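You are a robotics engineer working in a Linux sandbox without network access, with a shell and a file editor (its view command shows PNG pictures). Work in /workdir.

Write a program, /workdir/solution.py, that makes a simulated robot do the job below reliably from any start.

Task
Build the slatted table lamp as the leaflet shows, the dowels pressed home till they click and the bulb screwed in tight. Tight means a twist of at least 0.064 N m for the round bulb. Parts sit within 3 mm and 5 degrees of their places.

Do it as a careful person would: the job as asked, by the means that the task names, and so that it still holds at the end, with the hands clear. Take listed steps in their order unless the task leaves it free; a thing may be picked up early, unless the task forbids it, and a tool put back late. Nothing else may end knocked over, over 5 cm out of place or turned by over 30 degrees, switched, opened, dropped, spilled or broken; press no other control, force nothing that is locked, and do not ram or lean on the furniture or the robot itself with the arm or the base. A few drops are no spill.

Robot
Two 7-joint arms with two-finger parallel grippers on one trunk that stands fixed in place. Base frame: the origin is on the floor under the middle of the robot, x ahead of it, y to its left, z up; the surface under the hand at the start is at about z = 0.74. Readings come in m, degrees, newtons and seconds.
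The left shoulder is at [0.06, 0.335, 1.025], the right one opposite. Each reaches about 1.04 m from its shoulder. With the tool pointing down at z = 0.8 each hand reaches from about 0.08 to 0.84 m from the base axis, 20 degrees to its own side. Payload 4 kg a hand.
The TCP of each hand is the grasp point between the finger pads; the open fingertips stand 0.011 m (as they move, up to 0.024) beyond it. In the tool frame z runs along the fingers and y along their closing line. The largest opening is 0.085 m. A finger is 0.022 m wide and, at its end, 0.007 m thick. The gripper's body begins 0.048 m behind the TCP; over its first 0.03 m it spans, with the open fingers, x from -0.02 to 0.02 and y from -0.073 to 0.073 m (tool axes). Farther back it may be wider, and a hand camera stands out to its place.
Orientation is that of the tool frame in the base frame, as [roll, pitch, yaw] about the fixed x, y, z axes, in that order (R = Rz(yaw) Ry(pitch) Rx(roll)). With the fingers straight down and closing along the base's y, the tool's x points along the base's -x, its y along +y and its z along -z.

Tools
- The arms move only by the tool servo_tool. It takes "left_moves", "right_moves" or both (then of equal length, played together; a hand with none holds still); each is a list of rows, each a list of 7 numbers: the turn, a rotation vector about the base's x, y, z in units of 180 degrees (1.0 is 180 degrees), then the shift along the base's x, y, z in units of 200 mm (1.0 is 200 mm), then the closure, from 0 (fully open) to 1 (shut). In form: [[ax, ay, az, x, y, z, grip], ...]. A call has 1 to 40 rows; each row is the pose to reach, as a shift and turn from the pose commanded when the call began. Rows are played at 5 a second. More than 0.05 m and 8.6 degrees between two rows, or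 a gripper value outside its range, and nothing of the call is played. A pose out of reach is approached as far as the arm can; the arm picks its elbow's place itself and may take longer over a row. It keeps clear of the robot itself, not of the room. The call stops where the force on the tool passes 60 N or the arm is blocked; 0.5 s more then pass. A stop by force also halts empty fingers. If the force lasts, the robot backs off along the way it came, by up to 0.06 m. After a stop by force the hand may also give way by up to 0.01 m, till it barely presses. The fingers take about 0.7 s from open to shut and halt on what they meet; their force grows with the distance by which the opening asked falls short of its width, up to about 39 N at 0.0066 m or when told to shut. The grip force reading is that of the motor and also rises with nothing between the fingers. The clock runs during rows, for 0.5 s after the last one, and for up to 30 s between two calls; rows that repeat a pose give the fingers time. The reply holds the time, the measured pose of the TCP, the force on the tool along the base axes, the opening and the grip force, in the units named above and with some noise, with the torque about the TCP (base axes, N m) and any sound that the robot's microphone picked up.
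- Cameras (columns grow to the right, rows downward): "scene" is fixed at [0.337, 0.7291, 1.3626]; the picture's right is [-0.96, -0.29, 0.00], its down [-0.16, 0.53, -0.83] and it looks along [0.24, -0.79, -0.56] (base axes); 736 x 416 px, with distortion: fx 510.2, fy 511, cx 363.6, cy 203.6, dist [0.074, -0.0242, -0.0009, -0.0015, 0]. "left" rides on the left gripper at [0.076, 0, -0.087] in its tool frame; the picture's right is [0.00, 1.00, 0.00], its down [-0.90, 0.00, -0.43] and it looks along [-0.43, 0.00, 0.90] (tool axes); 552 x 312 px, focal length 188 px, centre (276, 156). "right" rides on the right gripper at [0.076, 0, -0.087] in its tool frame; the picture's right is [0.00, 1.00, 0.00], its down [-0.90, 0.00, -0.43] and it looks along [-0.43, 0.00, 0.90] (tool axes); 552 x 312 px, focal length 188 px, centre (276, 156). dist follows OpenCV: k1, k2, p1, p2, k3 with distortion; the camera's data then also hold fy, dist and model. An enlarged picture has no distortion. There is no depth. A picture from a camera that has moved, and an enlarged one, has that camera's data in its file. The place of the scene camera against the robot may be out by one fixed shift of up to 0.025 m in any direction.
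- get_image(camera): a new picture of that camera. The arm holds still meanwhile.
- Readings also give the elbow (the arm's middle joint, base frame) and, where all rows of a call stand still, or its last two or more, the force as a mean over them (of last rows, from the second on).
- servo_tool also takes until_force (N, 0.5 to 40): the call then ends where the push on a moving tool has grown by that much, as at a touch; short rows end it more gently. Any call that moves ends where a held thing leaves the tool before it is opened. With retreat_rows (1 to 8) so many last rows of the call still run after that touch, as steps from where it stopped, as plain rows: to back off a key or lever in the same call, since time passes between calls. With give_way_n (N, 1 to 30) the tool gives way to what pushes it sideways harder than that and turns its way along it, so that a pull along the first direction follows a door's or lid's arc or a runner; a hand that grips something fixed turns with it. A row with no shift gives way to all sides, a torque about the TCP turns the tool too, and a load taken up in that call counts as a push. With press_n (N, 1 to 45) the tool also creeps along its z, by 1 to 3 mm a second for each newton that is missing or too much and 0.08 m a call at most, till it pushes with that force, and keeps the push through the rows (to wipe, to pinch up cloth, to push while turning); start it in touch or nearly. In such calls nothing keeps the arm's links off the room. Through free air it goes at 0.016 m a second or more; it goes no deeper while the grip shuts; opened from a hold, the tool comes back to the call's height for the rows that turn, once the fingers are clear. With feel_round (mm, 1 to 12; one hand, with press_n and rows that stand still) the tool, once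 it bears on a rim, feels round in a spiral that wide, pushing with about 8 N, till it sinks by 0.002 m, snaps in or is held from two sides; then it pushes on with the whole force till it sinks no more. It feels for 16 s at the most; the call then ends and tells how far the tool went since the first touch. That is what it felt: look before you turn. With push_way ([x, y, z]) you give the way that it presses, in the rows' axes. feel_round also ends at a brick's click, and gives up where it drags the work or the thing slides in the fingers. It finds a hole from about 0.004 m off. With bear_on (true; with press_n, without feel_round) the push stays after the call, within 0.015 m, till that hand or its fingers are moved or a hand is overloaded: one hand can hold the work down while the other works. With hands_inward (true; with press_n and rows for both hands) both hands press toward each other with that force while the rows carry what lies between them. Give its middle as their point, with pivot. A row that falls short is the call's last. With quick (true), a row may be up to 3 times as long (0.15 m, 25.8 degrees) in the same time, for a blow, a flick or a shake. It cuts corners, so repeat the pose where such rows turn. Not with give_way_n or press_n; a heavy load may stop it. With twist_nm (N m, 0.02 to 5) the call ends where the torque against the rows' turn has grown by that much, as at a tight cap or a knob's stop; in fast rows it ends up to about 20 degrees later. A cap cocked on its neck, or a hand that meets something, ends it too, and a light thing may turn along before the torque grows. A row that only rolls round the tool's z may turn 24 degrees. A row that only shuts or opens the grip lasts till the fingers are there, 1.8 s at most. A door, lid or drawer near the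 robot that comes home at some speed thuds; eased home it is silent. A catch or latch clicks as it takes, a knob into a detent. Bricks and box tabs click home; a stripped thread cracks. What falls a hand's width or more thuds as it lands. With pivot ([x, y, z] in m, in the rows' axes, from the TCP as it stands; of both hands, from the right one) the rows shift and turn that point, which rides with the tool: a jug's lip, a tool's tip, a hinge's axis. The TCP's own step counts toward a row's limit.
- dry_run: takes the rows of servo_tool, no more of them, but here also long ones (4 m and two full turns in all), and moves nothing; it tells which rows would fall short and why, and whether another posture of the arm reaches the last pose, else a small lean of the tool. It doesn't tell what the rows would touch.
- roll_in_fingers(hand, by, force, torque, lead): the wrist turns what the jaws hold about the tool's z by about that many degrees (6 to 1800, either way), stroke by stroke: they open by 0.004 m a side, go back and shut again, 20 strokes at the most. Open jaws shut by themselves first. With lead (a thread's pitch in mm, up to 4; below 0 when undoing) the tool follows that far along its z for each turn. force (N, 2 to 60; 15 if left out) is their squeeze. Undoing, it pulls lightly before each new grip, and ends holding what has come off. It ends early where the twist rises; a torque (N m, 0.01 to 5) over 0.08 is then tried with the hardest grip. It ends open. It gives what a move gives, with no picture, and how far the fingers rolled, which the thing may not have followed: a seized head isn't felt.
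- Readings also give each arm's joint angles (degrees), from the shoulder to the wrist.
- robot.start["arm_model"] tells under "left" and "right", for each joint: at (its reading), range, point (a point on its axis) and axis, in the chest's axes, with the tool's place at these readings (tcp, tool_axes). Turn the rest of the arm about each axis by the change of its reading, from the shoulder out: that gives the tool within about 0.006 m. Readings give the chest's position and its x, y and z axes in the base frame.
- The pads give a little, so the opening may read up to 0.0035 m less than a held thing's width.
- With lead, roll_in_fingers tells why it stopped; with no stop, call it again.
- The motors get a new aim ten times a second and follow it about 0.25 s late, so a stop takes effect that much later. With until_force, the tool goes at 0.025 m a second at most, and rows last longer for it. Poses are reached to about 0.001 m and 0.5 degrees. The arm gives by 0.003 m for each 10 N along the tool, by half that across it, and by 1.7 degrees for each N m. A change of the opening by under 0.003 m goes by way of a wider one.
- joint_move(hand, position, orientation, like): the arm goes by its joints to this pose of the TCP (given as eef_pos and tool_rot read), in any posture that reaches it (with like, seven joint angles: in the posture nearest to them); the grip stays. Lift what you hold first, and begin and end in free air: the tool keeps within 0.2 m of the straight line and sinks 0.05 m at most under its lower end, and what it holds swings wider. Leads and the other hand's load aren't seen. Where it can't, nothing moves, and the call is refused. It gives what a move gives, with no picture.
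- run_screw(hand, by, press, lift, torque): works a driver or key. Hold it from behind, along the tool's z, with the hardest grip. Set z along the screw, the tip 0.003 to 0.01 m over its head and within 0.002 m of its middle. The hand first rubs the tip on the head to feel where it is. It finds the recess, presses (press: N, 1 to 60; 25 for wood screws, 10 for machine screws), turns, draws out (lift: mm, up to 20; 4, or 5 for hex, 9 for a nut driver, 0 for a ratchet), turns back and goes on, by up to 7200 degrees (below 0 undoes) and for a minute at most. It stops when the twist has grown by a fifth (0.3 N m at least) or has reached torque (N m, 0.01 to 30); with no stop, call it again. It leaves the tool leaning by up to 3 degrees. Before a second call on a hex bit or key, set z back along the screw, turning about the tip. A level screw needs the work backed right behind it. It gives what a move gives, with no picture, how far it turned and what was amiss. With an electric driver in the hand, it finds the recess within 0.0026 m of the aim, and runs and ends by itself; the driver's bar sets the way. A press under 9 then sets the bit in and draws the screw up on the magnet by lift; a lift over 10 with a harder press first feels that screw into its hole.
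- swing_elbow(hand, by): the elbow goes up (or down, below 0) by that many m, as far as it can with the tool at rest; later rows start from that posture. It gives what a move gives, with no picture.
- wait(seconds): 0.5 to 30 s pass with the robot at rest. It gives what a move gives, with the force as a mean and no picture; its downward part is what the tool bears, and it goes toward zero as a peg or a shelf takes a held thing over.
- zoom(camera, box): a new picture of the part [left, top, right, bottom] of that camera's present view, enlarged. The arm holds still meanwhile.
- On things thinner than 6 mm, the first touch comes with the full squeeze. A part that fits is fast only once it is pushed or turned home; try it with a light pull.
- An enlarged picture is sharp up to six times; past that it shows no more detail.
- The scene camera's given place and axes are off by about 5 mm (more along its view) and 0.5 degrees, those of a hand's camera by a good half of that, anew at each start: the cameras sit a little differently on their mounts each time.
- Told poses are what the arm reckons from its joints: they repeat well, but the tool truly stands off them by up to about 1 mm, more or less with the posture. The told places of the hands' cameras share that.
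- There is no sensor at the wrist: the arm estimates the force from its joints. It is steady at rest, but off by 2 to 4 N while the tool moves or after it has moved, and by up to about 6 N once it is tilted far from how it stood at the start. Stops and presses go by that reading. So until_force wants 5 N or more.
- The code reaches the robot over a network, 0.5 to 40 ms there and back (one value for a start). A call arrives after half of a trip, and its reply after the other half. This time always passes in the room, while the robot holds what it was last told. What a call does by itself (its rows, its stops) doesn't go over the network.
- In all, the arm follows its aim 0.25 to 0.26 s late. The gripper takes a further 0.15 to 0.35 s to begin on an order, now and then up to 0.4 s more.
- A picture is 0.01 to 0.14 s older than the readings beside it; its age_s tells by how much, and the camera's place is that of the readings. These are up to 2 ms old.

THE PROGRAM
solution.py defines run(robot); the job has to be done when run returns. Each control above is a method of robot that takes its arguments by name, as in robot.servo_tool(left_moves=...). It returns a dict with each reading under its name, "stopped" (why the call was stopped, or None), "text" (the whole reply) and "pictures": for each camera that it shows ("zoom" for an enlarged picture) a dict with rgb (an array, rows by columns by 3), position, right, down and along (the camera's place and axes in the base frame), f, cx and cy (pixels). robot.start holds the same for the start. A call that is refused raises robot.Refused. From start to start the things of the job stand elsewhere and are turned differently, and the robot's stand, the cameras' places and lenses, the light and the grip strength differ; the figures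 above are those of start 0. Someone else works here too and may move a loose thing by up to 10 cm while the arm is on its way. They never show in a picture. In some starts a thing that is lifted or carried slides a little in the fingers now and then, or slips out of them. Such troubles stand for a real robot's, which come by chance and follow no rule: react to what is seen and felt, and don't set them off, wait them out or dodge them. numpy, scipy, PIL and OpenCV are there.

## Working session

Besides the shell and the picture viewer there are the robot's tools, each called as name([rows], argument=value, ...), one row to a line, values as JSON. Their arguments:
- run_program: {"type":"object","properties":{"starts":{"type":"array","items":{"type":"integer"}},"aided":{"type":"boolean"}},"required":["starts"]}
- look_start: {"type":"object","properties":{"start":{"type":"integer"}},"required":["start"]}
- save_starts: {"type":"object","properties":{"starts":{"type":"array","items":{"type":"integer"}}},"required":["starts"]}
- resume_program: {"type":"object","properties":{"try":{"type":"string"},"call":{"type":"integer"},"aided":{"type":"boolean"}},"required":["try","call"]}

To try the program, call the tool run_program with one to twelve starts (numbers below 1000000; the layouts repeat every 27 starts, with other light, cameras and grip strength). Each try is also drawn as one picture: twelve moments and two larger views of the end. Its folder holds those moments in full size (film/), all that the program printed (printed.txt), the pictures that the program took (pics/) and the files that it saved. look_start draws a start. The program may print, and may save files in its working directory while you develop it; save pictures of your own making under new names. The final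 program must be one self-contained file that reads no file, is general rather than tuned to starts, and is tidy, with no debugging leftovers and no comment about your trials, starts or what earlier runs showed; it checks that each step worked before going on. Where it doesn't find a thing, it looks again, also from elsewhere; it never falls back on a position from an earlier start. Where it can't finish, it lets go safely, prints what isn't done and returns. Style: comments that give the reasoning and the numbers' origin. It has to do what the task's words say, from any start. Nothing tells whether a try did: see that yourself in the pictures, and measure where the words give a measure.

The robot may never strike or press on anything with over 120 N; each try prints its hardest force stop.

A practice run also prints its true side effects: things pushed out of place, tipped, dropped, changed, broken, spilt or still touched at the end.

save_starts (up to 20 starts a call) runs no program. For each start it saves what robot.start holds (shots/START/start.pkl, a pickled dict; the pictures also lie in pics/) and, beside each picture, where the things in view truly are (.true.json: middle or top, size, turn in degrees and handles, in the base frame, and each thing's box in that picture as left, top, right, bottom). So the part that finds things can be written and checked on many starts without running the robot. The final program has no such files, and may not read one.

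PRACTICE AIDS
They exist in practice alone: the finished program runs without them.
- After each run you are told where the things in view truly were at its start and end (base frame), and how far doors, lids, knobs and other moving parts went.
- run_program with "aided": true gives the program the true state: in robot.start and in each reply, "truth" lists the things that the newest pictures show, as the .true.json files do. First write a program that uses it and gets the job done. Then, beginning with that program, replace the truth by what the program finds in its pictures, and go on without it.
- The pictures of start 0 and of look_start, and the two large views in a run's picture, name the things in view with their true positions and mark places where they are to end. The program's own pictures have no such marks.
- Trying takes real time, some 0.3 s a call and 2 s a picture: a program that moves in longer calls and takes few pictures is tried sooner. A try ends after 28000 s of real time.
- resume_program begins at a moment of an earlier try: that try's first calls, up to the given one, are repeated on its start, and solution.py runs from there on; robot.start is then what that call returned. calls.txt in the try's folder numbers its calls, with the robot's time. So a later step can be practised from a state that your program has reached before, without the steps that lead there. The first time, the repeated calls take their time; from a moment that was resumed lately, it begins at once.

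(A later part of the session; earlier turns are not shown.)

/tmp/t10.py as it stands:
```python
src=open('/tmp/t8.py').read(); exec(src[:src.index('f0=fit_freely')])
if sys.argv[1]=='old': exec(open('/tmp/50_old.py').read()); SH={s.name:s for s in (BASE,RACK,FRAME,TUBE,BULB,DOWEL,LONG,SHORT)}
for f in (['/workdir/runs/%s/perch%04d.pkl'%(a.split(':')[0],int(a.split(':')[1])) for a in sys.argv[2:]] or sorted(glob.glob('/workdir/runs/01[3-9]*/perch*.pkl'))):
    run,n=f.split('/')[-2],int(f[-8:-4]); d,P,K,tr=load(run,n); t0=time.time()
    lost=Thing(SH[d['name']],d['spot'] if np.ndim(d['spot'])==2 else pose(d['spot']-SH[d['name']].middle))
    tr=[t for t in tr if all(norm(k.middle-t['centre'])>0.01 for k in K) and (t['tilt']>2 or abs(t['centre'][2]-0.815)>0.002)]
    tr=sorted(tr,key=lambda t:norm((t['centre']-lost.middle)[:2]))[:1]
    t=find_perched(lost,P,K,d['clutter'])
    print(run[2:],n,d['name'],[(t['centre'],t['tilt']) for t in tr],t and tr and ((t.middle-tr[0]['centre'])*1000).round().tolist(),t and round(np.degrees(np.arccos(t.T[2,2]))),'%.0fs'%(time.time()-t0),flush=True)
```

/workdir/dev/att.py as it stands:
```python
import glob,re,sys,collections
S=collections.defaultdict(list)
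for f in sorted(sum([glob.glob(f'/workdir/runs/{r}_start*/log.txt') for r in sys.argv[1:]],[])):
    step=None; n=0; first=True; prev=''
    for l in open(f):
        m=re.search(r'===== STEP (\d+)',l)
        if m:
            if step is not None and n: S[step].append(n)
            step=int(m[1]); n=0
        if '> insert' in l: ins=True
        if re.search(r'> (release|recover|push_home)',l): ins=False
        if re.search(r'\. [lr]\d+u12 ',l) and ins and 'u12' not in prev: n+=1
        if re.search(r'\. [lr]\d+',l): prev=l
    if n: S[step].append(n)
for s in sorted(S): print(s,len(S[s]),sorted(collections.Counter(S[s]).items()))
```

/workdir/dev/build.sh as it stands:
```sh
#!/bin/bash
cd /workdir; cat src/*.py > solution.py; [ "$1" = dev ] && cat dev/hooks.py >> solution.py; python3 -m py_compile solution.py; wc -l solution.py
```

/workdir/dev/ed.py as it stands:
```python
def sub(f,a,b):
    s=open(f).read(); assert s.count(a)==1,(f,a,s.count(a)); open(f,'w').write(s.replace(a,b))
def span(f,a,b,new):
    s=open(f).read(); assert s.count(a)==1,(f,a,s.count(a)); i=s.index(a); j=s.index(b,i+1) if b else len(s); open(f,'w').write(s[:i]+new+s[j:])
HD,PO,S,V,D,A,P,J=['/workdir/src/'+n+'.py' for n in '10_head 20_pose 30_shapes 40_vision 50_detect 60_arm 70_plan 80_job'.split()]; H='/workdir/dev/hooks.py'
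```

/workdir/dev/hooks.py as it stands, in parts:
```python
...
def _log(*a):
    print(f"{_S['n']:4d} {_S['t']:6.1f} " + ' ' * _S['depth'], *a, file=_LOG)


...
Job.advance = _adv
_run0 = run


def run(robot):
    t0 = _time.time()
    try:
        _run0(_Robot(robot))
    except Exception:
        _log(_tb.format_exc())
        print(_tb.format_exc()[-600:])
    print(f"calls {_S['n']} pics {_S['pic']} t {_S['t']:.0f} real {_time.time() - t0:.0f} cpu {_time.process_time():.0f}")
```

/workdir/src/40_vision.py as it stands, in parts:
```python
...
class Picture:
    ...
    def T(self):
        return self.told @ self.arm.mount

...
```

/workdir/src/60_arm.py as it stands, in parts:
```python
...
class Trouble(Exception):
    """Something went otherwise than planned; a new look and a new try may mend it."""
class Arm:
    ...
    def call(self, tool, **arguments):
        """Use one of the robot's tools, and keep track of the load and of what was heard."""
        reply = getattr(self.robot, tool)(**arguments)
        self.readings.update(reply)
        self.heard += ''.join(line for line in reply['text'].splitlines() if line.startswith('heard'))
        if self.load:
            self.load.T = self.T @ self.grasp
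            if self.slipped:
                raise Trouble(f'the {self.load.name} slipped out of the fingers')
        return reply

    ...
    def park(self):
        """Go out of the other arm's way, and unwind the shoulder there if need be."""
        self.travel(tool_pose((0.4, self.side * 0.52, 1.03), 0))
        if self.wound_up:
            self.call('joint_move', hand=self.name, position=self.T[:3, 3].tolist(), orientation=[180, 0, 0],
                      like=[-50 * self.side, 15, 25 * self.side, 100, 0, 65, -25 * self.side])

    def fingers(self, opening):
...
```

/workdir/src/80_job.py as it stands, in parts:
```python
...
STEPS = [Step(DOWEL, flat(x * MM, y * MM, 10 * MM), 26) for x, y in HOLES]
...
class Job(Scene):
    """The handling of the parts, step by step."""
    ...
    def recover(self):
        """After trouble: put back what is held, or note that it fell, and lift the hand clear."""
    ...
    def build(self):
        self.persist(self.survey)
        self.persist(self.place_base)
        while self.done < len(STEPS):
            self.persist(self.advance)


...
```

```bash
cd /workdir && sed -i 's/^_DROP = .*/_DROP = 0.0/' dev/hooks.py && bash dev/build.sh dev && (nohup python3 /tmp/t10.py new 013_start62:190 013_start67:81 013_start3:80 014_start81:208 014_start84:62 014_start91:148 013_start55:104 013_start67:188 015_start112:123 015_start118:127 014_start83:168 > /tmp/fp.txt 2>&1 &)
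```

```text
2025 solution.py
```

run_program(starts=[135,136,137,138,139,140,141,142,143,144,145,146], aided=true)

```text
start 135: the program ran to its end; ended at 1017 s after 489 calls; force stops 0; side effects: none; picture: runs/016_start135/film.png
truly, at the start (base frame, m): lamp base middle [0.7, -0.104, 0.768], turned 177.0 degrees; tube shade middle [0.639, 0.061, 0.792], turned 121.0 degrees; long slat middle [0.372, 0.142, 0.751], turned -164.0 degrees; long slat middle [0.561, 0.247, 0.751], turned -60.0 degrees; short slat middle [0.348, -0.256, 0.751], turned 94.0 degrees; short slat middle [0.549, -0.208, 0.751], turned -91.0 degrees; long slat middle [0.405, -0.027, 0.751], turned -40.0 degrees; long slat middle [0.683, 0.197, 0.751], turned 103.0 degrees; short slat middle [0.474, -0.238, 0.751], turned 114.0 degrees; short slat middle [0.42, -0.38, 0.751], turned 166.0 degrees; lamp frame middle [0.721, -0.312, 0.749], turned 91.0 degrees; beech dowel middle [0.77, 0.33, 0.811], turned -180.0 degrees; beech dowel middle [0.77, 0.29, 0.811], turned -180.0 degrees; beech dowel middle [0.77, 0.25, 0.811], turned -180.0 degrees; beech dowel middle [0.77, 0.21, 0.811], turned -180.0 degrees; round bulb middle [0.731, 0.05, 0.776], turned -82.0 degrees
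truly, at the end (base frame, m): lamp base middle [0.479, 0.001, 0.768], turned 180.0 degrees; tube shade middle [0.479, 0.001, 0.818], turned 106.0 degrees; long slat middle [0.479, -0.045, 0.777], turned 180.0 degrees; long slat middle [0.479, -0.045, 0.821], turned 0.0 degrees; short slat middle [0.413, 0.002, 0.843], turned 90.0 degrees; short slat middle [0.413, 0.001, 0.799], turned -90.0 degrees; long slat middle [0.48, 0.047, 0.821], turned 0.0 degrees; long slat middle [0.48, 0.047, 0.777], turned 180.0 degrees; short slat middle [0.545, 0.0, 0.799], turned 90.0 degrees; lamp frame middle [0.48, 0.001, 0.863], turned 180.0 degrees; beech dowel middle [0.545, 0.047, 0.815], turned 150.0 degrees; beech dowel middle [0.545, -0.045, 0.815], turned 135.0 degrees; beech dowel middle [0.413, 0.047, 0.815], turned 135.0 degrees; beech dowel middle [0.413, -0.045, 0.815], turned 134.0 degrees; round bulb middle [0.479, 0.001, 0.811], turned 71.0 degrees; regulator bonnet middle [0.63, 0.535, 0.777], turned 180.0 degrees
Trying again: the long slat is not where it was.
The lamp is built.
calls 489 pics 130 t 1017 real 1496 cpu 49

start 136: the program ran to its end; ended at 1167 s after 540 calls; force stops 0; side effects: none; picture: runs/016_start136/film.png
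truly, at the start (base frame, m): lamp base middle [0.573, -0.073, 0.768], turned -6.0 degrees; tube shade middle [0.766, -0.158, 0.792], turned -164.0 degrees; long slat middle [0.577, 0.037, 0.751], turned -3.0 degrees; long slat middle [0.585, 0.177, 0.751], turned -93.0 degrees; short slat middle [0.362, -0.222, 0.751], turned 93.0 degrees; short slat middle [0.515, -0.355, 0.751], turned -30.0 degrees; long slat middle [0.67, 0.179, 0.751], turned -90.0 degrees; long slat middle [0.332, 0.117, 0.751], turned -123.0 degrees; short slat middle [0.536, -0.534, 0.751], turned 28.0 degrees; short slat middle [0.498, -0.204, 0.751], turned -6.0 degrees; lamp frame middle [0.733, -0.451, 0.749], turned -97.0 degrees; beech dowel middle [0.77, 0.23, 0.811], turned 180.0 degrees; beech dowel middle [0.77, 0.19, 0.811], turned 180.0 degrees; beech dowel middle [0.77, 0.15, 0.811], turned 180.0 degrees; beech dowel middle [0.77, 0.11, 0.811], turned 180.0 degrees; round bulb middle [0.741, 0.284, 0.776], turned 172.0 degrees
truly, at the end (base frame, m): lamp base middle [0.539, -0.042, 0.768], turned 0.0 degrees; tube shade middle [0.539, -0.041, 0.818], turned -134.0 degrees; long slat middle [0.54, 0.005, 0.821], turned 0.0 degrees; long slat middle [0.539, -0.088, 0.777], turned 180.0 degrees; short slat middle [0.605, -0.042, 0.799], turned 90.0 degrees; short slat middle [0.474, -0.041, 0.843], turned 90.0 degrees; long slat middle [0.539, 0.004, 0.777], turned 0.0 degrees; long slat middle [0.539, -0.087, 0.821], turned -180.0 degrees; short slat middle [0.606, -0.041, 0.843], turned 90.0 degrees; short slat middle [0.473, -0.042, 0.799], turned 90.0 degrees; lamp frame middle [0.54, -0.041, 0.863], turned 0.0 degrees; beech dowel middle [0.474, 0.005, 0.815], turned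 135.0 degrees; beech dowel middle [0.474, -0.087, 0.815], turned 135.0 degrees; round bulb middle [0.539, -0.042, 0.811], turned -35.0 degrees; regulator bonnet middle [0.63, 0.435, 0.777], turned 180.0 degrees; regulator knob middle [0.63, 0.35, 0.752], turned 180.0 degrees
Trying again: the base slipped out of the fingers.
Trying again: the dowel lies otherwise than planned for.
The lamp is built.
calls 540 pics 135 t 1167 real 1619 cpu 47

start 137: the program ran to its end; ended at 978 s after 464 calls; force stops 0; side effects: none; picture: runs/016_start137/film.png
truly, at the start (base frame, m): lamp base middle [0.45, 0.009, 0.768], turned 79.0 degrees; tube shade middle [0.556, 0.2, 0.792], turned 75.0 degrees; long slat middle [0.405, 0.378, 0.751], turned 98.0 degrees; long slat middle [0.532, 0.37, 0.751], turned -105.0 degrees; short slat middle [0.555, -0.161, 0.751], turned -5.0 degrees; short slat middle [0.626, -0.008, 0.751], turned 2.0 degrees; long slat middle [0.618, 0.298, 0.751], turned -91.0 degrees; long slat middle [0.687, 0.362, 0.751], turned -83.0 degrees; short slat middle [0.397, -0.186, 0.751], turned 67.0 degrees; short slat middle [0.726, -0.363, 0.751], turned -80.0 degrees; lamp frame middle [0.742, -0.159, 0.749], turned -97.0 degrees; beech dowel middle [0.77, 0.43, 0.811], turned 180.0 degrees; beech dowel middle [0.77, 0.39, 0.811], turned 180.0 degrees; beech dowel middle [0.77, 0.35, 0.811], turned 180.0 degrees; beech dowel middle [0.77, 0.31, 0.811], turned 180.0 degrees; round bulb middle [0.68, 0.062, 0.776], turned 29.0 degrees
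truly, at the end (base frame, m): lamp base middle [0.45, 0.009, 0.768], turned 79.0 degrees; tube shade middle [0.45, 0.009, 0.818], turned 48.0 degrees; long slat middle [0.405, 0.018, 0.777], turned -101.0 degrees; short slat middle [0.438, -0.055, 0.799], turned -11.0 degrees; short slat middle [0.438, -0.055, 0.843], turned -11.0 degrees; long slat middle [0.495, 0.001, 0.777], turned -101.0 degrees; long slat middle [0.405, 0.018, 0.821], turned -101.0 degrees; short slat middle [0.463, 0.075, 0.799], turned -11.0 degrees; short slat middle [0.463, 0.074, 0.843], turned 169.0 degrees; lamp frame middle [0.45, 0.01, 0.863], turned -101.0 degrees; beech dowel middle [0.418, 0.083, 0.815], turned 124.0 degrees; beech dowel middle [0.508, 0.066, 0.815], turned 124.0 degrees; beech dowel middle [0.393, -0.046, 0.815], turned 109.0 degrees; beech dowel middle [0.483, -0.064, 0.815], turned 139.0 degrees; round bulb middle [0.45, 0.009, 0.811], turned -158.0 degrees; regulator knob middle [0.63, 0.55, 0.752], turned 180.0 degrees
Trying again: the long slat slipped out of the fingers.
Trying again: the long slat slipped out of the fingers.
The lamp is built.
calls 464 pics 121 t 978 real 1436 cpu 46

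start 138: the program ran to its end; ended at 1096 s after 503 calls; force stops 0; side effects: none; picture: runs/016_start138/film.png
truly, at the start (base frame, m): lamp base middle [0.6, 0.05, 0.768], turned -90.0 degrees; tube shade middle [0.398, 0.027, 0.792], turned 18.0 degrees; long slat middle [0.395, 0.167, 0.751], turned 79.0 degrees; long slat middle [0.491, 0.363, 0.751], turned 22.0 degrees; short slat middle [0.744, 0.093, 0.751], turned -160.0 degrees; short slat middle [0.48, -0.142, 0.751], turned 167.0 degrees; long slat middle [0.608, 0.261, 0.751], turned -86.0 degrees; long slat middle [0.708, 0.335, 0.751], turned 92.0 degrees; short slat middle [0.526, -0.246, 0.751], turned -7.0 degrees; short slat middle [0.647, -0.381, 0.751], turned -91.0 degrees; lamp frame middle [0.7, -0.135, 0.749], turned 1.0 degrees; beech dowel middle [0.77, 0.43, 0.811], turned 180.0 degrees; beech dowel middle [0.77, 0.39, 0.811], turned 180.0 degrees; beech dowel middle [0.77, 0.35, 0.811], turned 180.0 degrees; beech dowel middle [0.77, 0.31, 0.811], turned 180.0 degrees; round bulb middle [0.478, 0.047, 0.776], turned -121.0 degrees
truly, at the end (base frame, m): lamp base middle [0.541, 0.04, 0.768], turned -60.0 degrees; tube shade middle [0.54, 0.041, 0.818], turned 32.0 degrees; long slat middle [0.581, 0.063, 0.777], turned 120.0 degrees; long slat middle [0.58, 0.063, 0.821], turned -60.0 degrees; short slat middle [0.508, 0.097, 0.799], turned -150.0 degrees; long slat middle [0.501, 0.017, 0.777], turned -60.0 degrees; long slat middle [0.501, 0.018, 0.821], turned -60.0 degrees; short slat middle [0.573, -0.017, 0.843], turned 29.0 degrees; short slat middle [0.508, 0.097, 0.843], turned -150.0 degrees; lamp frame middle [0.541, 0.04, 0.863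], turned -61.0 degrees; beech dowel middle [0.533, -0.04, 0.815], turned 119.0 degrees; beech dowel middle [0.613, 0.005, 0.815], turned 150.0 degrees; round bulb middle [0.541, 0.04, 0.811], turned 77.0 degrees; regulator knob middle [0.63, 0.55, 0.752], turned 180.0 degrees; regulator bonnet middle [0.63, 0.635, 0.777], turned 180.0 degrees; quick coupler middle [0.725, 0.615, 0.778], turned 180.0 degrees
The lamp is built.
calls 503 pics 119 t 1096 real 1629 cpu 53

start 139: the program ran to its end; ended at 1130 s after 527 calls; force stops 0; side effects: none; picture: runs/016_start139/film.png
truly, at the start (base frame, m): lamp base middle [0.621, -0.061, 0.768], turned -79.0 degrees; tube shade middle [0.431, -0.074, 0.792], turned -152.0 degrees; long slat middle [0.654, 0.103, 0.751], turned -2.0 degrees; long slat middle [0.412, 0.092, 0.751], turned 66.0 degrees; short slat middle [0.791, 0.021, 0.751], turned -96.0 degrees; short slat middle [0.768, -0.156, 0.751], turned 54.0 degrees; long slat middle [0.633, 0.22, 0.751], turned 98.0 degrees; long slat middle [0.695, 0.301, 0.751], turned -87.0 degrees; short slat middle [0.334, -0.221, 0.751], turned -118.0 degrees; short slat middle [0.552, -0.32, 0.751], turned 80.0 degrees; lamp frame middle [0.818, -0.387, 0.749], turned 162.0 degrees; beech dowel middle [0.77, 0.33, 0.811], turned 180.0 degrees; beech dowel middle [0.77, 0.29, 0.811], turned 180.0 degrees; beech dowel middle [0.77, 0.25, 0.811], turned 180.0 degrees; beech dowel middle [0.77, 0.21, 0.811], turned 180.0 degrees; round bulb middle [0.512, 0.28, 0.776], turned 44.0 degrees
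truly, at the end (base frame, m): lamp base middle [0.56, -0.02, 0.768], turned -75.0 degrees; tube shade middle [0.559, -0.019, 0.818], turned -167.0 degrees; long slat middle [0.604, -0.007, 0.821], turned -75.0 degrees; long slat middle [0.516, -0.032, 0.777], turned 105.0 degrees; short slat middle [0.577, -0.082, 0.843], turned 15.0 degrees; short slat middle [0.543, 0.044, 0.799], turned 15.0 degrees; long slat middle [0.604, -0.008, 0.777], turned 105.0 degrees; long slat middle [0.516, -0.032, 0.821], turned -75.0 degrees; short slat middle [0.542, 0.045, 0.843], turned -165.0 degrees; short slat middle [0.577, -0.083, 0.799], turned 15.0 degrees; lamp frame middle [0.56, -0.018, 0.863], turned 106.0 degrees; beech dowel middle [0.587, 0.057, 0.815], turned 150.0 degrees; beech dowel middle [0.498, 0.032, 0.815], turned 135.0 degrees; round bulb middle [0.56, -0.02, 0.811], turned -160.0 degrees; regulator bonnet middle [0.63, 0.535, 0.777], turned 180.0 degrees; regulator knob middle [0.63, 0.45, 0.752], turned 180.0 degrees
The lamp is built.
calls 527 pics 125 t 1130 real 1747 cpu 47

start 140: the program ran to its end; ended at 1191 s after 552 calls; force stops 0; side effects: none; picture: runs/016_start140/film.png
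truly, at the start (base frame, m): lamp base middle [0.648, -0.108, 0.768], turned 48.0 degrees; tube shade middle [0.43, 0.046, 0.792], turned -66.0 degrees; long slat middle [0.692, 0.106, 0.751], turned -55.0 degrees; long slat middle [0.531, 0.271, 0.751], turned -97.0 degrees; short slat middle [0.444, -0.135, 0.751], turned -110.0 degrees; short slat middle [0.504, -0.275, 0.751], turned 91.0 degrees; long slat middle [0.333, 0.165, 0.751], turned -109.0 degrees; long slat middle [0.831, 0.309, 0.751], turned 107.0 degrees; short slat middle [0.423, -0.463, 0.751], turned 101.0 degrees; short slat middle [0.601, -0.407, 0.751], turned 85.0 degrees; lamp frame middle [0.765, -0.45, 0.749], turned 175.0 degrees; beech dowel middle [0.77, 0.28, 0.811], turned 180.0 degrees; beech dowel middle [0.77, 0.24, 0.811], turned 180.0 degrees; beech dowel middle [0.77, 0.2, 0.811], turned 180.0 degrees; beech dowel middle [0.77, 0.16, 0.811], turned 180.0 degrees; round bulb middle [0.604, 0.246, 0.776], turned 14.0 degrees
truly, at the end (base frame, m): lamp base middle [0.54, -0.019, 0.768], turned 45.0 degrees; tube shade middle [0.539, -0.019, 0.818], turned -66.0 degrees; long slat middle [0.572, -0.051, 0.777], turned -135.0 degrees; long slat middle [0.573, -0.052, 0.821], turned -135.0 degrees; short slat middle [0.587, 0.028, 0.799], turned -45.0 degrees; short slat middle [0.494, -0.066, 0.799], turned 135.0 degrees; long slat middle [0.507, 0.013, 0.777], turned -135.0 degrees; long slat middle [0.507, 0.013, 0.821], turned -135.0 degrees; short slat middle [0.587, 0.028, 0.843], turned -45.0 degrees; short slat middle [0.493, -0.066, 0.843], turned 135.0 degrees; lamp frame middle [0.54, -0.019, 0.863], turned -134.0 degrees; beech dowel middle [0.553, 0.06,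 0.815], turned 149.0 degrees; beech dowel middle [0.619, -0.004, 0.815], turned 150.0 degrees; beech dowel middle [0.461, -0.034, 0.815], turned 135.0 degrees; beech dowel middle [0.526, -0.098, 0.815], turned 166.0 degrees; round bulb middle [0.54, -0.019, 0.811], turned 169.0 degrees
Trying again: the dowel lies otherwise than planned for.
The lamp is built.
calls 552 pics 136 t 1192 real 1785 cpu 48

start 141: the program ran to its end; ended at 1040 s after 502 calls; force stops 0; side effects: none; picture: runs/016_start141/film.png
truly, at the start (base frame, m): lamp base middle [0.6, -0.1, 0.768], turned -90.0 degrees; tube shade middle [0.734, -0.09, 0.792], turned 124.0 degrees; long slat middle [0.476, 0.195, 0.751], turned -60.0 degrees; long slat middle [0.695, 0.099, 0.751], turned 88.0 degrees; short slat middle [0.401, -0.181, 0.751], turned 154.0 degrees; short slat middle [0.695, -0.345, 0.751], turned -7.0 degrees; long slat middle [0.422, -0.044, 0.751], turned -74.0 degrees; long slat middle [0.66, 0.281, 0.751], turned -103.0 degrees; short slat middle [0.415, -0.307, 0.751], turned -108.0 degrees; short slat middle [0.605, -0.526, 0.751], turned 152.0 degrees; lamp frame middle [0.873, -0.419, 0.749], turned -52.0 degrees; beech dowel middle [0.77, 0.28, 0.811], turned 180.0 degrees; beech dowel middle [0.77, 0.24, 0.811], turned 180.0 degrees; beech dowel middle [0.77, 0.2, 0.811], turned 180.0 degrees; beech dowel middle [0.77, 0.16, 0.811], turned 180.0 degrees; round bulb middle [0.594, 0.079, 0.776], turned -141.0 degrees
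truly, at the end (base frame, m): lamp base middle [0.48, -0.019, 0.768], turned -90.0 degrees; tube shade middle [0.48, -0.02, 0.818], turned 155.0 degrees; long slat middle [0.526, -0.02, 0.777], turned -90.0 degrees; long slat middle [0.434, -0.02, 0.777], turned 90.0 degrees; short slat middle [0.481, -0.086, 0.799], turned -180.0 degrees; short slat middle [0.481, -0.086, 0.843], turned 0.0 degrees; long slat middle [0.435, -0.019, 0.821], turned -90.0 degrees; long slat middle [0.526, -0.02, 0.821], turned -90.0 degrees; short slat middle [0.48, 0.046, 0.799], turned -180.0 degrees; short slat middle [0.48, 0.046, 0.843], turned 180.0 degrees; lamp frame middle [0.481, -0.02, 0.863], turned -90.0 degrees; beech dowel middle [0.434, 0.046, 0.815], turned 135.0 degrees; beech dowel middle [0.526, 0.046, 0.815], turned 150.0 degrees; beech dowel middle [0.435, -0.086, 0.815], turned 135.0 degrees; beech dowel middle [0.527, -0.086, 0.815], turned 120.0 degrees; round bulb middle [0.48, -0.019, 0.811], turned 28.0 degrees
Trying again: the dowel lies otherwise than planned for.
Trying again: the dowel lies otherwise than planned for.
Trying again: the long slat is not where it was.
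The lamp is built.
calls 502 pics 134 t 1040 real 1533 cpu 46

start 142: the program ran to its end; ended at 1021 s after 478 calls; force stops 0; side effects: none; picture: runs/016_start142/film.png
truly, at the start (base frame, m): lamp base middle [0.526, -0.106, 0.768], turned 26.0 degrees; tube shade middle [0.587, 0.06, 0.792], turned 87.0 degrees; long slat middle [0.455, 0.081, 0.751], turned 132.0 degrees; long slat middle [0.559, 0.237, 0.751], turned -85.0 degrees; short slat middle [0.646, -0.309, 0.751], turned -78.0 degrees; short slat middle [0.586, -0.461, 0.751], turned -96.0 degrees; long slat middle [0.665, 0.24, 0.751], turned -88.0 degrees; long slat middle [0.726, -0.043, 0.751], turned -105.0 degrees; short slat middle [0.744, -0.206, 0.751], turned 89.0 degrees; short slat middle [0.436, -0.475, 0.751], turned -153.0 degrees; lamp frame middle [0.765, -0.431, 0.749], turned -90.0 degrees; beech dowel middle [0.77, 0.28, 0.811], turned 180.0 degrees; beech dowel middle [0.77, 0.24, 0.811], turned 180.0 degrees; beech dowel middle [0.77, 0.2, 0.811], turned 180.0 degrees; beech dowel middle [0.77, 0.16, 0.811], turned 180.0 degrees; round bulb middle [0.692, 0.091, 0.776], turned -68.0 degrees
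truly, at the end (base frame, m): lamp base middle [0.4, -0.1, 0.768], turned 31.0 degrees; tube shade middle [0.399, -0.1, 0.818], turned 88.0 degrees; long slat middle [0.423, -0.14, 0.777], turned 31.0 degrees; long slat middle [0.423, -0.14, 0.821], turned -149.0 degrees; short slat middle [0.343, -0.134, 0.799], turned -60.0 degrees; short slat middle [0.456, -0.067, 0.843], turned -60.0 degrees; long slat middle [0.376, -0.061, 0.821], turned -149.0 degrees; long slat middle [0.376, -0.061, 0.777], turned -149.0 degrees; short slat middle [0.456, -0.067, 0.799], turned 121.0 degrees; short slat middle [0.343, -0.135, 0.843], turned -59.0 degrees; lamp frame middle [0.4, -0.101, 0.863], turned 30.0 degrees; beech dowel middle [0.433, -0.028, 0.815], turned 135.0 degrees; beech dowel middle [0.48, -0.107, 0.815], turned 135.0 degrees; beech dowel middle [0.319, -0.094, 0.815], turned 120.0 degrees; beech dowel middle [0.366, -0.174, 0.815], turned 121.0 degrees; round bulb middle [0.4, -0.1, 0.811], turned 87.0 degrees
The lamp is built.
calls 478 pics 114 t 1021 real 1498 cpu 42

start 143: the program ran to its end; ended at 1101 s after 511 calls; force stops 0; side effects: none; picture: runs/016_start143/film.png
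truly, at the start (base frame, m): lamp base middle [0.623, -0.073, 0.768], turned 86.0 degrees; tube shade middle [0.419, 0.016, 0.792], turned -31.0 degrees; long slat middle [0.775, 0.358, 0.751], turned -178.0 degrees; long slat middle [0.62, 0.224, 0.751], turned -87.0 degrees; short slat middle [0.525, -0.239, 0.751], turned 161.0 degrees; short slat middle [0.434, -0.06, 0.751], turned 6.0 degrees; long slat middle [0.446, 0.11, 0.751], turned -172.0 degrees; long slat middle [0.709, 0.204, 0.751], turned -75.0 degrees; short slat middle [0.405, -0.35, 0.751], turned -175.0 degrees; short slat middle [0.552, -0.51, 0.751], turned 64.0 degrees; lamp frame middle [0.783, -0.451, 0.749], turned 10.0 degrees; beech dowel middle [0.77, 0.28, 0.811], turned 180.0 degrees; beech dowel middle [0.77, 0.24, 0.811], turned 180.0 degrees; beech dowel middle [0.77, 0.2, 0.811], turned 180.0 degrees; beech dowel middle [0.77, 0.16, 0.811], turned 180.0 degrees; round bulb middle [0.768, -0.201, 0.776], turned -143.0 degrees
truly, at the end (base frame, m): lamp base middle [0.56, -0.02, 0.768], turned 105.0 degrees; tube shade middle [0.56, -0.021, 0.818], turned -46.0 degrees; long slat middle [0.515, -0.032, 0.821], turned 105.0 degrees; long slat middle [0.515, -0.032, 0.777], turned -75.0 degrees; short slat middle [0.577, -0.084, 0.799], turned -165.0 degrees; short slat middle [0.578, -0.084, 0.843], turned 15.0 degrees; long slat middle [0.604, -0.008, 0.777], turned -75.0 degrees; long slat middle [0.604, -0.008, 0.821], turned 105.0 degrees; short slat middle [0.542, 0.044, 0.799], turned -165.0 degrees; short slat middle [0.543, 0.044, 0.843], turned 15.0 degrees; lamp frame middle [0.561, -0.02, 0.863], turned 105.0 degrees; beech dowel middle [0.533, -0.096, 0.815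], turned 135.0 degrees; beech dowel middle [0.622, -0.072, 0.815], turned 150.0 degrees; round bulb middle [0.56, -0.02, 0.811], turned 71.0 degrees; regulator bonnet middle [0.63, 0.485, 0.777], turned 180.0 degrees; regulator knob middle [0.63, 0.4, 0.752], turned 180.0 degrees
The lamp is built.
calls 511 pics 126 t 1101 real 1567 cpu 47

start 144: the program ran to its end; ended at 1023 s after 470 calls; force stops 0; side effects: none; picture: runs/016_start144/film.png
truly, at the start (base frame, m): lamp base middle [0.64, -0.019, 0.768], turned -175.0 degrees; tube shade middle [0.421, 0.014, 0.792], turned -75.0 degrees; long slat middle [0.446, 0.204, 0.751], turned 76.0 degrees; long slat middle [0.549, 0.272, 0.751], turned -123.0 degrees; short slat middle [0.573, -0.188, 0.751], turned -8.0 degrees; short slat middle [0.34, -0.118, 0.751], turned -94.0 degrees; long slat middle [0.684, 0.303, 0.751], turned -113.0 degrees; long slat middle [0.771, -0.033, 0.751], turned -94.0 degrees; short slat middle [0.497, -0.507, 0.751], turned 82.0 degrees; short slat middle [0.507, -0.328, 0.751], turned -124.0 degrees; lamp frame middle [0.72, -0.238, 0.749], turned 93.0 degrees; beech dowel middle [0.77, 0.33, 0.811], turned 180.0 degrees; beech dowel middle [0.77, 0.29, 0.811], turned 180.0 degrees; beech dowel middle [0.77, 0.25, 0.811], turned 180.0 degrees; beech dowel middle [0.77, 0.21, 0.811], turned 180.0 degrees; round bulb middle [0.612, 0.134, 0.776], turned -3.0 degrees
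truly, at the end (base frame, m): lamp base middle [0.56, -0.02, 0.768], turned 165.0 degrees; tube shade middle [0.56, -0.019, 0.818], turned -90.0 degrees; long slat middle [0.572, 0.025, 0.777], turned 165.0 degrees; long slat middle [0.548, -0.064, 0.821], turned 165.0 degrees; short slat middle [0.496, -0.002, 0.799], turned 75.0 degrees; short slat middle [0.624, -0.037, 0.799], turned -105.0 degrees; long slat middle [0.572, 0.025, 0.821], turned 165.0 degrees; long slat middle [0.548, -0.064, 0.777], turned 165.0 degrees; short slat middle [0.624, -0.036, 0.843], turned 75.0 degrees; short slat middle [0.496, -0.002, 0.843], turned -105.0 degrees; lamp frame middle [0.56, -0.02, 0.863], turned 165.0 degrees; beech dowel middle [0.636, 0.008, 0.815], turned 150.0 degrees; beech dowel middle [0.612, -0.081, 0.815], turned 150.0 degrees; round bulb middle [0.56, -0.02, 0.811], turned 165.0 degrees; regulator bonnet middle [0.63, 0.535, 0.777], turned 180.0 degrees; regulator knob middle [0.63, 0.45, 0.752], turned 180.0 degrees
The lamp is built.
calls 470 pics 115 t 1023 real 1523 cpu 45

start 145: the program ran to its end; ended at 1058 s after 486 calls; force stops 0; side effects: none; picture: runs/016_start145/film.png
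truly, at the start (base frame, m): lamp base middle [0.712, 0.026, 0.768], turned 2.0 degrees; tube shade middle [0.47, 0.17, 0.792], turned -98.0 degrees; long slat middle [0.41, 0.32, 0.751], turned -79.0 degrees; long slat middle [0.558, 0.225, 0.751], turned -72.0 degrees; short slat middle [0.505, -0.144, 0.751], turned -82.0 degrees; short slat middle [0.419, 0.04, 0.751], turned -89.0 degrees; long slat middle [0.653, 0.231, 0.751], turned -94.0 degrees; long slat middle [0.72, 0.268, 0.751], turned 88.0 degrees; short slat middle [0.54, -0.395, 0.751], turned -158.0 degrees; short slat middle [0.62, -0.103, 0.751], turned -169.0 degrees; lamp frame middle [0.729, -0.324, 0.749], turned -109.0 degrees; beech dowel middle [0.77, 0.33, 0.811], turned 180.0 degrees; beech dowel middle [0.77, 0.29, 0.811], turned 180.0 degrees; beech dowel middle [0.77, 0.25, 0.811], turned 180.0 degrees; beech dowel middle [0.77, 0.21, 0.811], turned 180.0 degrees; round bulb middle [0.686, -0.184, 0.776], turned 92.0 degrees
truly, at the end (base frame, m): lamp base middle [0.439, 0.04, 0.768], turned 0.0 degrees; tube shade middle [0.438, 0.04, 0.818], turned -113.0 degrees; long slat middle [0.439, 0.086, 0.777], turned 0.0 degrees; long slat middle [0.439, -0.006, 0.777], turned 0.0 degrees; short slat middle [0.373, 0.04, 0.799], turned -90.0 degrees; short slat middle [0.374, 0.04, 0.843], turned -90.0 degrees; long slat middle [0.439, -0.006, 0.821], turned -1.0 degrees; long slat middle [0.439, 0.086, 0.821], turned 180.0 degrees; short slat middle [0.506, 0.04, 0.843], turned -90.0 degrees; short slat middle [0.505, 0.039, 0.799], turned -90.0 degrees; lamp frame middle [0.44, 0.04, 0.863], turned 0.0 degrees; beech dowel middle [0.506, 0.086, 0.815], turned 149.0 degrees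; beech dowel middle [0.505, -0.006, 0.815], turned 134.0 degrees; beech dowel middle [0.374, 0.086, 0.815], turned 134.0 degrees; beech dowel middle [0.373, -0.006, 0.815], turned 132.0 degrees; round bulb middle [0.439, 0.04, 0.811], turned -54.0 degrees
The lamp is built.
calls 486 pics 120 t 1058 real 1682 cpu 62

start 146: the program ran to its end; ended at 1075 s after 502 calls; force stops 0; side effects: none; picture: runs/016_start146/film.png
truly, at the start (base frame, m): lamp base middle [0.514, -0.177, 0.768], turned 86.0 degrees; tube shade middle [0.71, -0.124, 0.792], turned -14.0 degrees; long slat middle [0.638, 0.076, 0.751], turned -83.0 degrees; long slat middle [0.45, -0.015, 0.751], turned -176.0 degrees; short slat middle [0.722, -0.214, 0.751], turned -161.0 degrees; short slat middle [0.539, -0.603, 0.751], turned -10.0 degrees; long slat middle [0.368, 0.13, 0.751], turned 142.0 degrees; long slat middle [0.717, 0.138, 0.751], turned -96.0 degrees; short slat middle [0.544, -0.51, 0.751], turned -22.0 degrees; short slat middle [0.367, -0.233, 0.751], turned -117.0 degrees; lamp frame middle [0.735, -0.439, 0.749], turned -92.0 degrees; beech dowel middle [0.77, 0.23, 0.811], turned -180.0 degrees; beech dowel middle [0.77, 0.19, 0.811], turned -180.0 degrees; beech dowel middle [0.77, 0.15, 0.811], turned -180.0 degrees; beech dowel middle [0.77, 0.11, 0.811], turned -180.0 degrees; round bulb middle [0.628, -0.114, 0.776], turned -163.0 degrees
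truly, at the end (base frame, m): lamp base middle [0.5, -0.08, 0.768], turned 104.0 degrees; tube shade middle [0.5, -0.08, 0.818], turned -14.0 degrees; long slat middle [0.545, -0.068, 0.777], turned -76.0 degrees; long slat middle [0.456, -0.091, 0.821], turned 105.0 degrees; short slat middle [0.484, -0.016, 0.799], turned -165.0 degrees; short slat middle [0.484, -0.016, 0.843], turned 15.0 degrees; long slat middle [0.456, -0.091, 0.777], turned 105.0 degrees; long slat middle [0.545, -0.068, 0.821], turned -75.0 degrees; short slat middle [0.517, -0.144, 0.843], turned 15.0 degrees; short slat middle [0.517, -0.144, 0.799], turned -165.0 degrees; lamp frame middle [0.5, -0.081, 0.863], turned -75.0 degrees; beech dowel middle [0.439, -0.028, 0.815], turned 134.0 degrees; beech dowel middle [0.528, -0.005, 0.815], turned 135.0 degrees; beech dowel middle [0.473, -0.155, 0.815], turned 119.0 degrees; round bulb middle [0.5, -0.08, 0.811], turned 20.0 degrees; regulator bonnet middle [0.63, 0.435, 0.777], turned 180.0 degrees
Trying again: the base is not where it was.
The lamp is built.
calls 502 pics 130 t 1075 real 1575 cpu 43
```

```bash
cd /workdir && cat /tmp/fp.txt; for s in 135 136 137 138 139 140 141 142 143 144 145 146; do echo $s $(grep -c "> push_home" runs/016_start$s/log.txt) push, $(grep -c "> relocate" runs/016_start$s/log.txt) reloc, $(grep -c "> lose base" runs/016_start$s/log.txt) lostbase, $(grep -c "heard: snap" runs/016_start$s/log.txt) snaps, $(grep -h heard runs/016_start$s/log.txt | grep -o "heard.*" | grep -v snap | sort | uniq -c | tr '\n' ' '); done; python3 dev/att.py 016 2>&1 | tail -20
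```

```text
3_start62 190 dowel [([0.736, 0.308, 0.769], 91)] [-1.0, -0.0, -0.0] 87 20s
3_start67 81 dowel [([0.653, 0.233, 0.767], 90)] [1.0, 1.0, 1.0] 89 9s
3_start3 80 bulb [([0.417, 0.125, 0.758], 82)] [2.0, -2.0, 2.0] 94 27s
4_start81 208 bulb [([0.704, -0.202, 0.758], 82)] None None 21s
4_start84 62 bulb [([0.535, 0.346, 0.758], 82)] None None 36s
4_start91 148 dowel [([0.719, 0.226, 0.768], 89)] [-0.0, 0.0, 1.0] 86 25s
3_start55 104 dowel [([0.623, 0.11, 0.767], 90)] [1.0, -0.0, 1.0] 91 15s
3_start67 188 bulb [([0.616, 0.39, 0.776], 0)] [1.0, 0.0, 1.0] 1 11s
5_start112 123 dowel [([0.71, 0.217, 0.768], 92)] [-1.0, 0.0, 1.0] 92 18s
5_start118 127 dowel [([0.827, 0.207, 0.761], 76)] [7.0, 2.0, -0.0] 76 16s
4_start83 168 bulb [([0.545, -0.004, 0.758], 82)] [-1.0, -1.0, -0.0] 81 37s
135 1 push, 1 reloc, 0 lostbase, 4 snaps,
136 3 push, 1 reloc, 1 lostbase, 4 snaps,
137 1 push, 1 reloc, 0 lostbase, 4 snaps, 1 heard: thud
138 4 push, 1 reloc, 0 lostbase, 4 snaps,
139 3 push, 2 reloc, 0 lostbase, 4 snaps,
140 4 push, 2 reloc, 0 lostbase, 4 snaps,
141 1 push, 1 reloc, 0 lostbase, 4 snaps,
142 3 push, 0 reloc, 0 lostbase, 4 snaps,
143 3 push, 1 reloc, 0 lostbase, 4 snaps,
144 2 push, 0 reloc, 0 lostbase, 4 snaps,
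145 2 push, 2 reloc, 0 lostbase, 4 snaps,
146 2 push, 1 reloc, 1 lostbase, 4 snaps,
0 12 [(1, 12)]
1 12 [(1, 12)]
2 12 [(1, 12)]
3 12 [(1, 12)]
4 12 [(1, 12)]
5 12 [(1, 12)]
6 12 [(1, 12)]
7 12 [(1, 12)]
8 12 [(1, 12)]
9 12 [(1, 12)]
10 12 [(1, 12)]
11 12 [(1, 12)]
12 12 [(1, 12)]
13 12 [(1, 12)]
14 12 [(1, 12)]
```

View /workdir/runs/016_start136/film.png

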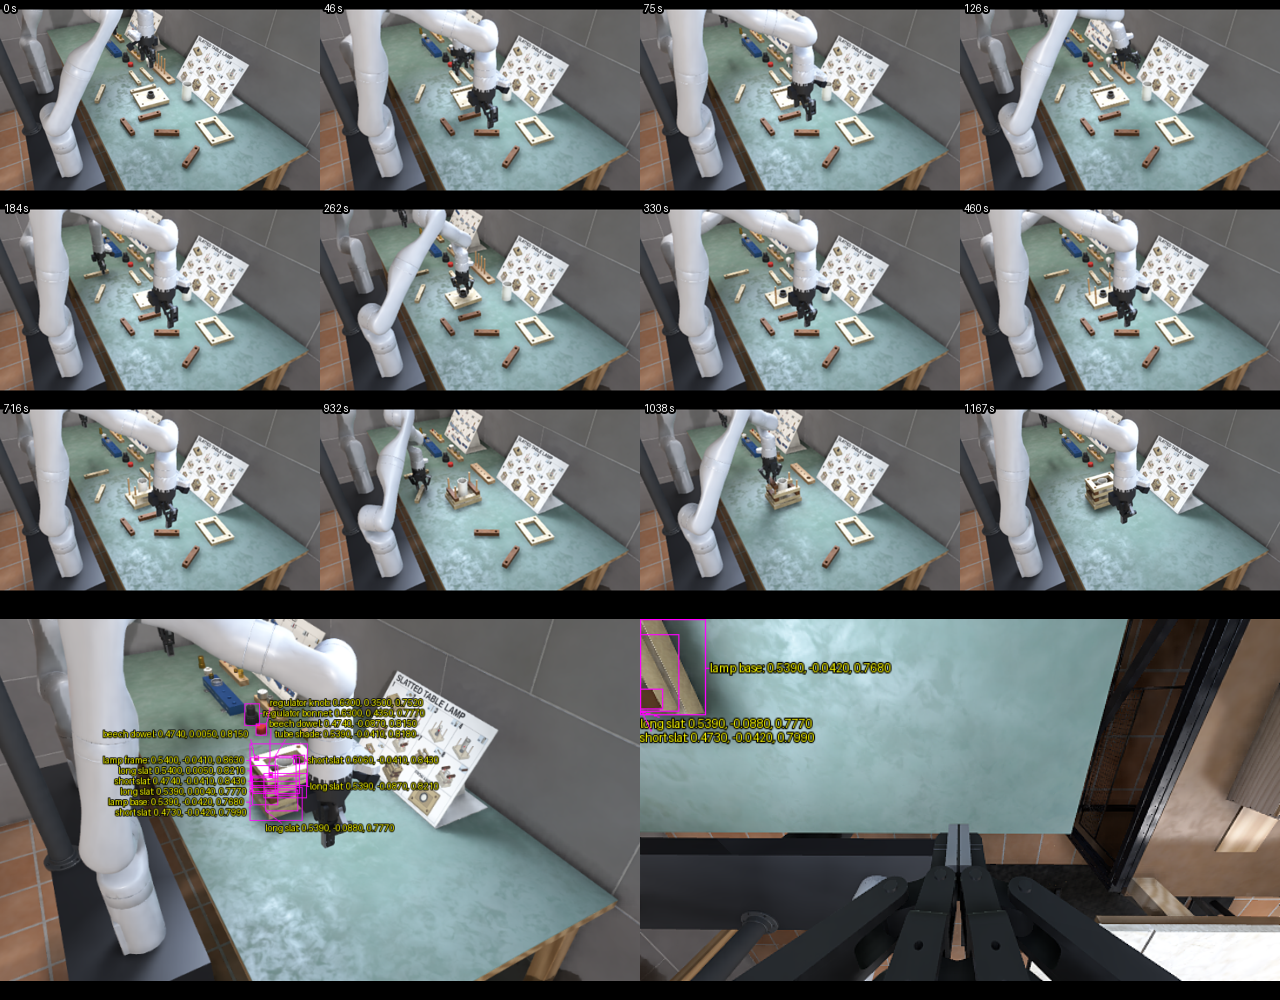

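```bash
cd /workdir && for s in 136 140 141; do grep -B3 "otherwise" runs/016_start$s/log.txt | grep "FIT\|pick" | sed 's/  */ /g' | cut -c1-170; done; echo; grep -B12 -A14 "base slipped" runs/016_start136/log.txt | sed 's/  */ /g' | cut -c1-170; cat src/10_head.py src/20_pose.py
```

```text
 190 412.7 FIT measure dowel share 1.00 n 55 moved [3.2 7.7 0. ] [ 0. 0. -0.] err [-0.4 0. -0. ] tilt 0.0/0
 123 289.6 FIT measure dowel share 0.89 n 55 moved [3. 7.2 0. ] [ 0. 0. -0.] err [ 0. 0.5 -0. ] tilt 0.0/0
 97 239.6 FIT measure dowel share 0.91 n 55 moved [4.7 6.4 0. ] [ 0. 0. -0.] err [ 0.2 -2.1 -0. ] tilt 0.0/0
 126 287.2 FIT measure dowel share 0.91 n 54 moved [2.9 6.7 0. ] [ 0. 0. -0.] err [-0.1 -1.9 -0. ] tilt 0.0/0

 71 187.0 > seek_strays
 71 187.0 > pick right base at [573.6 -71.3 768. ] grip [ 0. 0. 59.8] lean 0/0 yaw 45/50 spare 14
 72 189.1 . l7 [422.5 340.3 924.2] [-180. -0. -0.] F [ 0.6 -1.8 -0.3] w30.8 j1 -18 j2 18 j7 -6 
 73 191.8 . l11 [ 399.7 519.6 1029.5] [-180. -0. -0.] F [ 0.4 -1.5 0.8] w30.8 j1 -40 j2 13 j7 26 
 74 196.6 . r21 [572.9 -71.3 910.8] [180. 0. 45.] F [-0.8 0.5 0.3] w85.1 j1 22 j2 43 j7 14 
 76 198.4 . r3 [573.7 -71.3 910.9] [180. 0. 45.] F [-1.8 2.2 1.3] w48.5 j1 22 j2 43 j7 14 
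 77 198.4 FIT measure base share 0.98 n 217 moved [0.1 0. 0. ] [ 0. 0. -0.] err [0.7 1.7 0. ] yaw 0.5 tilt 0.0/0
 78 202.0 . r15u6 [573.1 -70.9 849.9] [-180. 0. 45.] F [-0.9 -0.3 2.5] w48.5 j1 22 j2 47 j7 13 
 79 202.0 FIT measure base share 0.98 n 201 moved [-0.1 -0.1 0. ] [ 0. 0. -0.] err [0.7 1.6 0. ] yaw 0.5 tilt 0.0/0
 80 205.3 . r13u6 [574.1 -71.3 799.8] [-180. 0. 45.] F [-1. 0.9 1.7] w48.5 j1 22 j2 51 j7 13 
 81 206.8 . r3 [574.2 -71.4 799.9] [-180. 0. 45.] F [-1.3 0.5 1.9] w35.5 j1 22 j2 51 j7 13 
 82 208.3 . r5 [574.4 -71.6 829.8] [-180. 0. 45.] F [-1.2 1.2 0.6] w0.0 j1 22 j2 48 j7 13 
 82 208.3 !! Trouble the base slipped out of the fingers
 82 208.3 > recover
 83 210.1 . r3 [574.3 -71.6 829.7] [-180. 0. 45.] F [-0.7 1.2 1.3] w42.8 j1 22 j2 48 j7 13 
 83 210.1 > lose base[574. -72. 798.]
 84 211.4 . r4 [573.8 -71.6 849.7] [-180. 0. 45.] F [ 0. 1.6 -0.5] w42.8 j1 22 j2 47 j7 13 
 85 213.2 . r6 [573.7 -71.6 923.1] [-180. 0. 45.] F [-0.7 0.8 1.8] w42.8 j1 22 j2 42 j7 14 
 85 213.2 > seek_strays
 86 217.9 . r21 [ 400.5 -519.6 1029.3] [180. -0. 0.] F [0.1 2.3 1.2] w42.8 j1 -22 j2 12 j7 32 
 87 223.4 . l25 [ 532.9 -71.4 1030.2] [-180. -2. 0.] F [-0.3 -0.4 0.8] w30.8 j1 33 j2 47 j7 -48 
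 88 223.4 DISC 1 wanted 1 pics 0.5s: base[574 -70 768]
 88 223.4 > pick right base at [574.1 -70.3 768. ] grip [ 0. 0. 59.8] lean 0/0 yaw 45/50 spare 14
 89 229.6 . l25 [ 400.5 520.6 1029.9] [-180. 0. -0.] F [-0.2 -2.5 1. ] w30.8 j1 -42 j2 13 j7 26 
 90 234.3 . r21 [574.3 -70.6 922.8] [-180. 0. 45.] F [-0.1 0.3 1.3] w42.8 j1 21 j2 42 j7 14 
 92 235.8 . r3 [574.3 -70.6 922.9] [-180. 0. 45.] F [0.1 0.3 1.6] w47.7 j1 21 j2 42 j7 14 
 93 235.8 FIT measure base share 0.99 n 222 moved [0.1 0.5 0. ] [0. 0. 0.1] err [0.2 1.2 0. ] yaw 0.6 tilt 0.0/0
from collections import namedtuple
from contextlib import suppress
from functools import cached_property, lru_cache
from itertools import chain, combinations, islice, product

import cv2
import numpy as np
from numpy.linalg import inv, norm
from scipy.optimize import least_squares
from scipy.spatial import ConvexHull, cKDTree
from scipy.spatial.transform import Rotation

MM = 0.001
X, Y, UP = np.eye(3)
TABLE = 0.74                                # height of the table top
WORK_AREA = ((0.26, 1.02), (-0.74, 0.62))   # the part of the table that the arms can serve


# ---------------------------------------------------------------- poses (4 x 4 matrices)

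def pose(xyz=(0, 0, 0), turn=(0, 0, 0)):
    """A pose from a position and a rotation vector in degrees."""
    T = np.eye(4)
    T[:3, :3] = Rotation.from_rotvec(np.array(turn, float), degrees=True).as_matrix()
    T[:3, 3] = xyz
    return T


def flat(x, y, z, yaw=0.0):
    return pose((x, y, z), (0, 0, yaw))


def turned(axis, angle):
    return pose(turn=np.eye(3)['xyz'.index(axis)] * angle)


def raised(T, dz):
    return pose((0, 0, dz)) @ T


def apply(T, points):
    return np.asarray(points) @ T[:3, :3].T + T[:3, 3]


def rotvec(R):
    return Rotation.from_matrix(R[:3, :3]).as_rotvec(degrees=True)


def heading(v):
    return np.degrees(np.arctan2(v[..., 1], v[..., 0]))


def wrap(angle, period=360):
    return (angle + period / 2) % period - period / 2


def unit(v):
    return v / np.maximum(norm(v, axis=-1, keepdims=True), 1e-12)


def swing(a, b):
    """The rotation vector of the shortest turn from direction a to direction b."""
    axis = np.cross(a, b)
    return unit(axis) * np.degrees(np.arctan2(norm(axis), np.dot(a, b)))


def tool_pose(xyz, yaw, lean=(0, 0, 0)):
    """Fingers down and the camera's side towards yaw, then leaned by a rotation vector."""
    return pose(xyz, lean) @ turned('z', yaw) @ turned('x', 180)


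def tool_yaw(T):
    """The yaw that tool_pose was given; also for an array of poses."""
    return np.degrees(np.arctan2(T[..., 1, 0] + T[..., 0, 1], T[..., 0, 0] - T[..., 1, 1]))


def tool_lean(T):
    return swing(-UP, T[:3, 2])


def backed(T, distance):
    """A tool pose drawn back along the fingers."""
    return T @ pose((0, 0, -distance))
```

```bash
cd /workdir && python3 - <<'E'
exec(open('/workdir/dev/ed.py').read())
sub(HD,'from collections import namedtuple\n','''"""Builds the slatted table lamp: base, four dowels, bulb, tube shade, eight slats, top frame.

Everything is found with the hand cameras, by laying a model of each part on the edges seen.
Each camera is first calibrated on the lamp's base, which is then moved to where both arms reach
it. A part is measured again just before it is gripped, and once more in the hand together with
the lamp, so that the camera's errors cancel. It is lowered by feel, and the step counts as done
only when the part is seen, heard or felt to be home. Whatever slips or is moved is looked for,
set right and tried again.

Lengths are in metres and angles in degrees, unless a comment says mm.
"""
from collections import namedtuple
''')
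sub(A,'''        reply = getattr(self.robot, tool)(**arguments)
''','''        try:
            reply = getattr(self.robot, tool)(**arguments)
        except self.robot.Refused as refusal:
            raise Trouble(f'{tool} was refused ({refusal})') from refusal
''')
sub(A,'''            self.call('joint_move', hand=self.name, position=self.T[:3, 3].tolist(), orientation=[180, 0, 0],
                      like=[-50 * self.side, 15, 25 * self.side, 100, 0, 65, -25 * self.side])
''','''            with suppress(Trouble):     # if that is refused, the arm still serves most places
                self.call('joint_move', hand=self.name, position=self.T[:3, 3].tolist(), orientation=[180, 0, 0],
                          like=[-50 * self.side, 15, 25 * self.side, 100, 0, 65, -25 * self.side])
''')
span(J,'def run(robot):',None,'''def run(robot):
    job = Job(robot)
    try:
        job.build()
        print('The lamp is built.')
    except Exception as reason:     # whatever the reason, the hands must end empty and clear
        left = ', '.join(step.shape.name for step in STEPS[job.done:])
        print(f'Stopped: {reason}. Not fitted: {left}.')
        with suppress(Unfinished, Trouble):
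            job.recover()
    for arm in job.arms:
        with suppress(Trouble):
            arm.park()
''')
sub(H,'''_run0 = run
''','''_build0 = Job.build


def _build(self):
    try:
        _build0(self)
    except Exception:
        _log(_tb.format_exc())
        raise


Job.build = _build
_run0 = run
''')
E
sed -i 's/^_DROP = .*/_DROP = 0.2/' dev/hooks.py && bash dev/build.sh dev
```

```text
2052 solution.py
```

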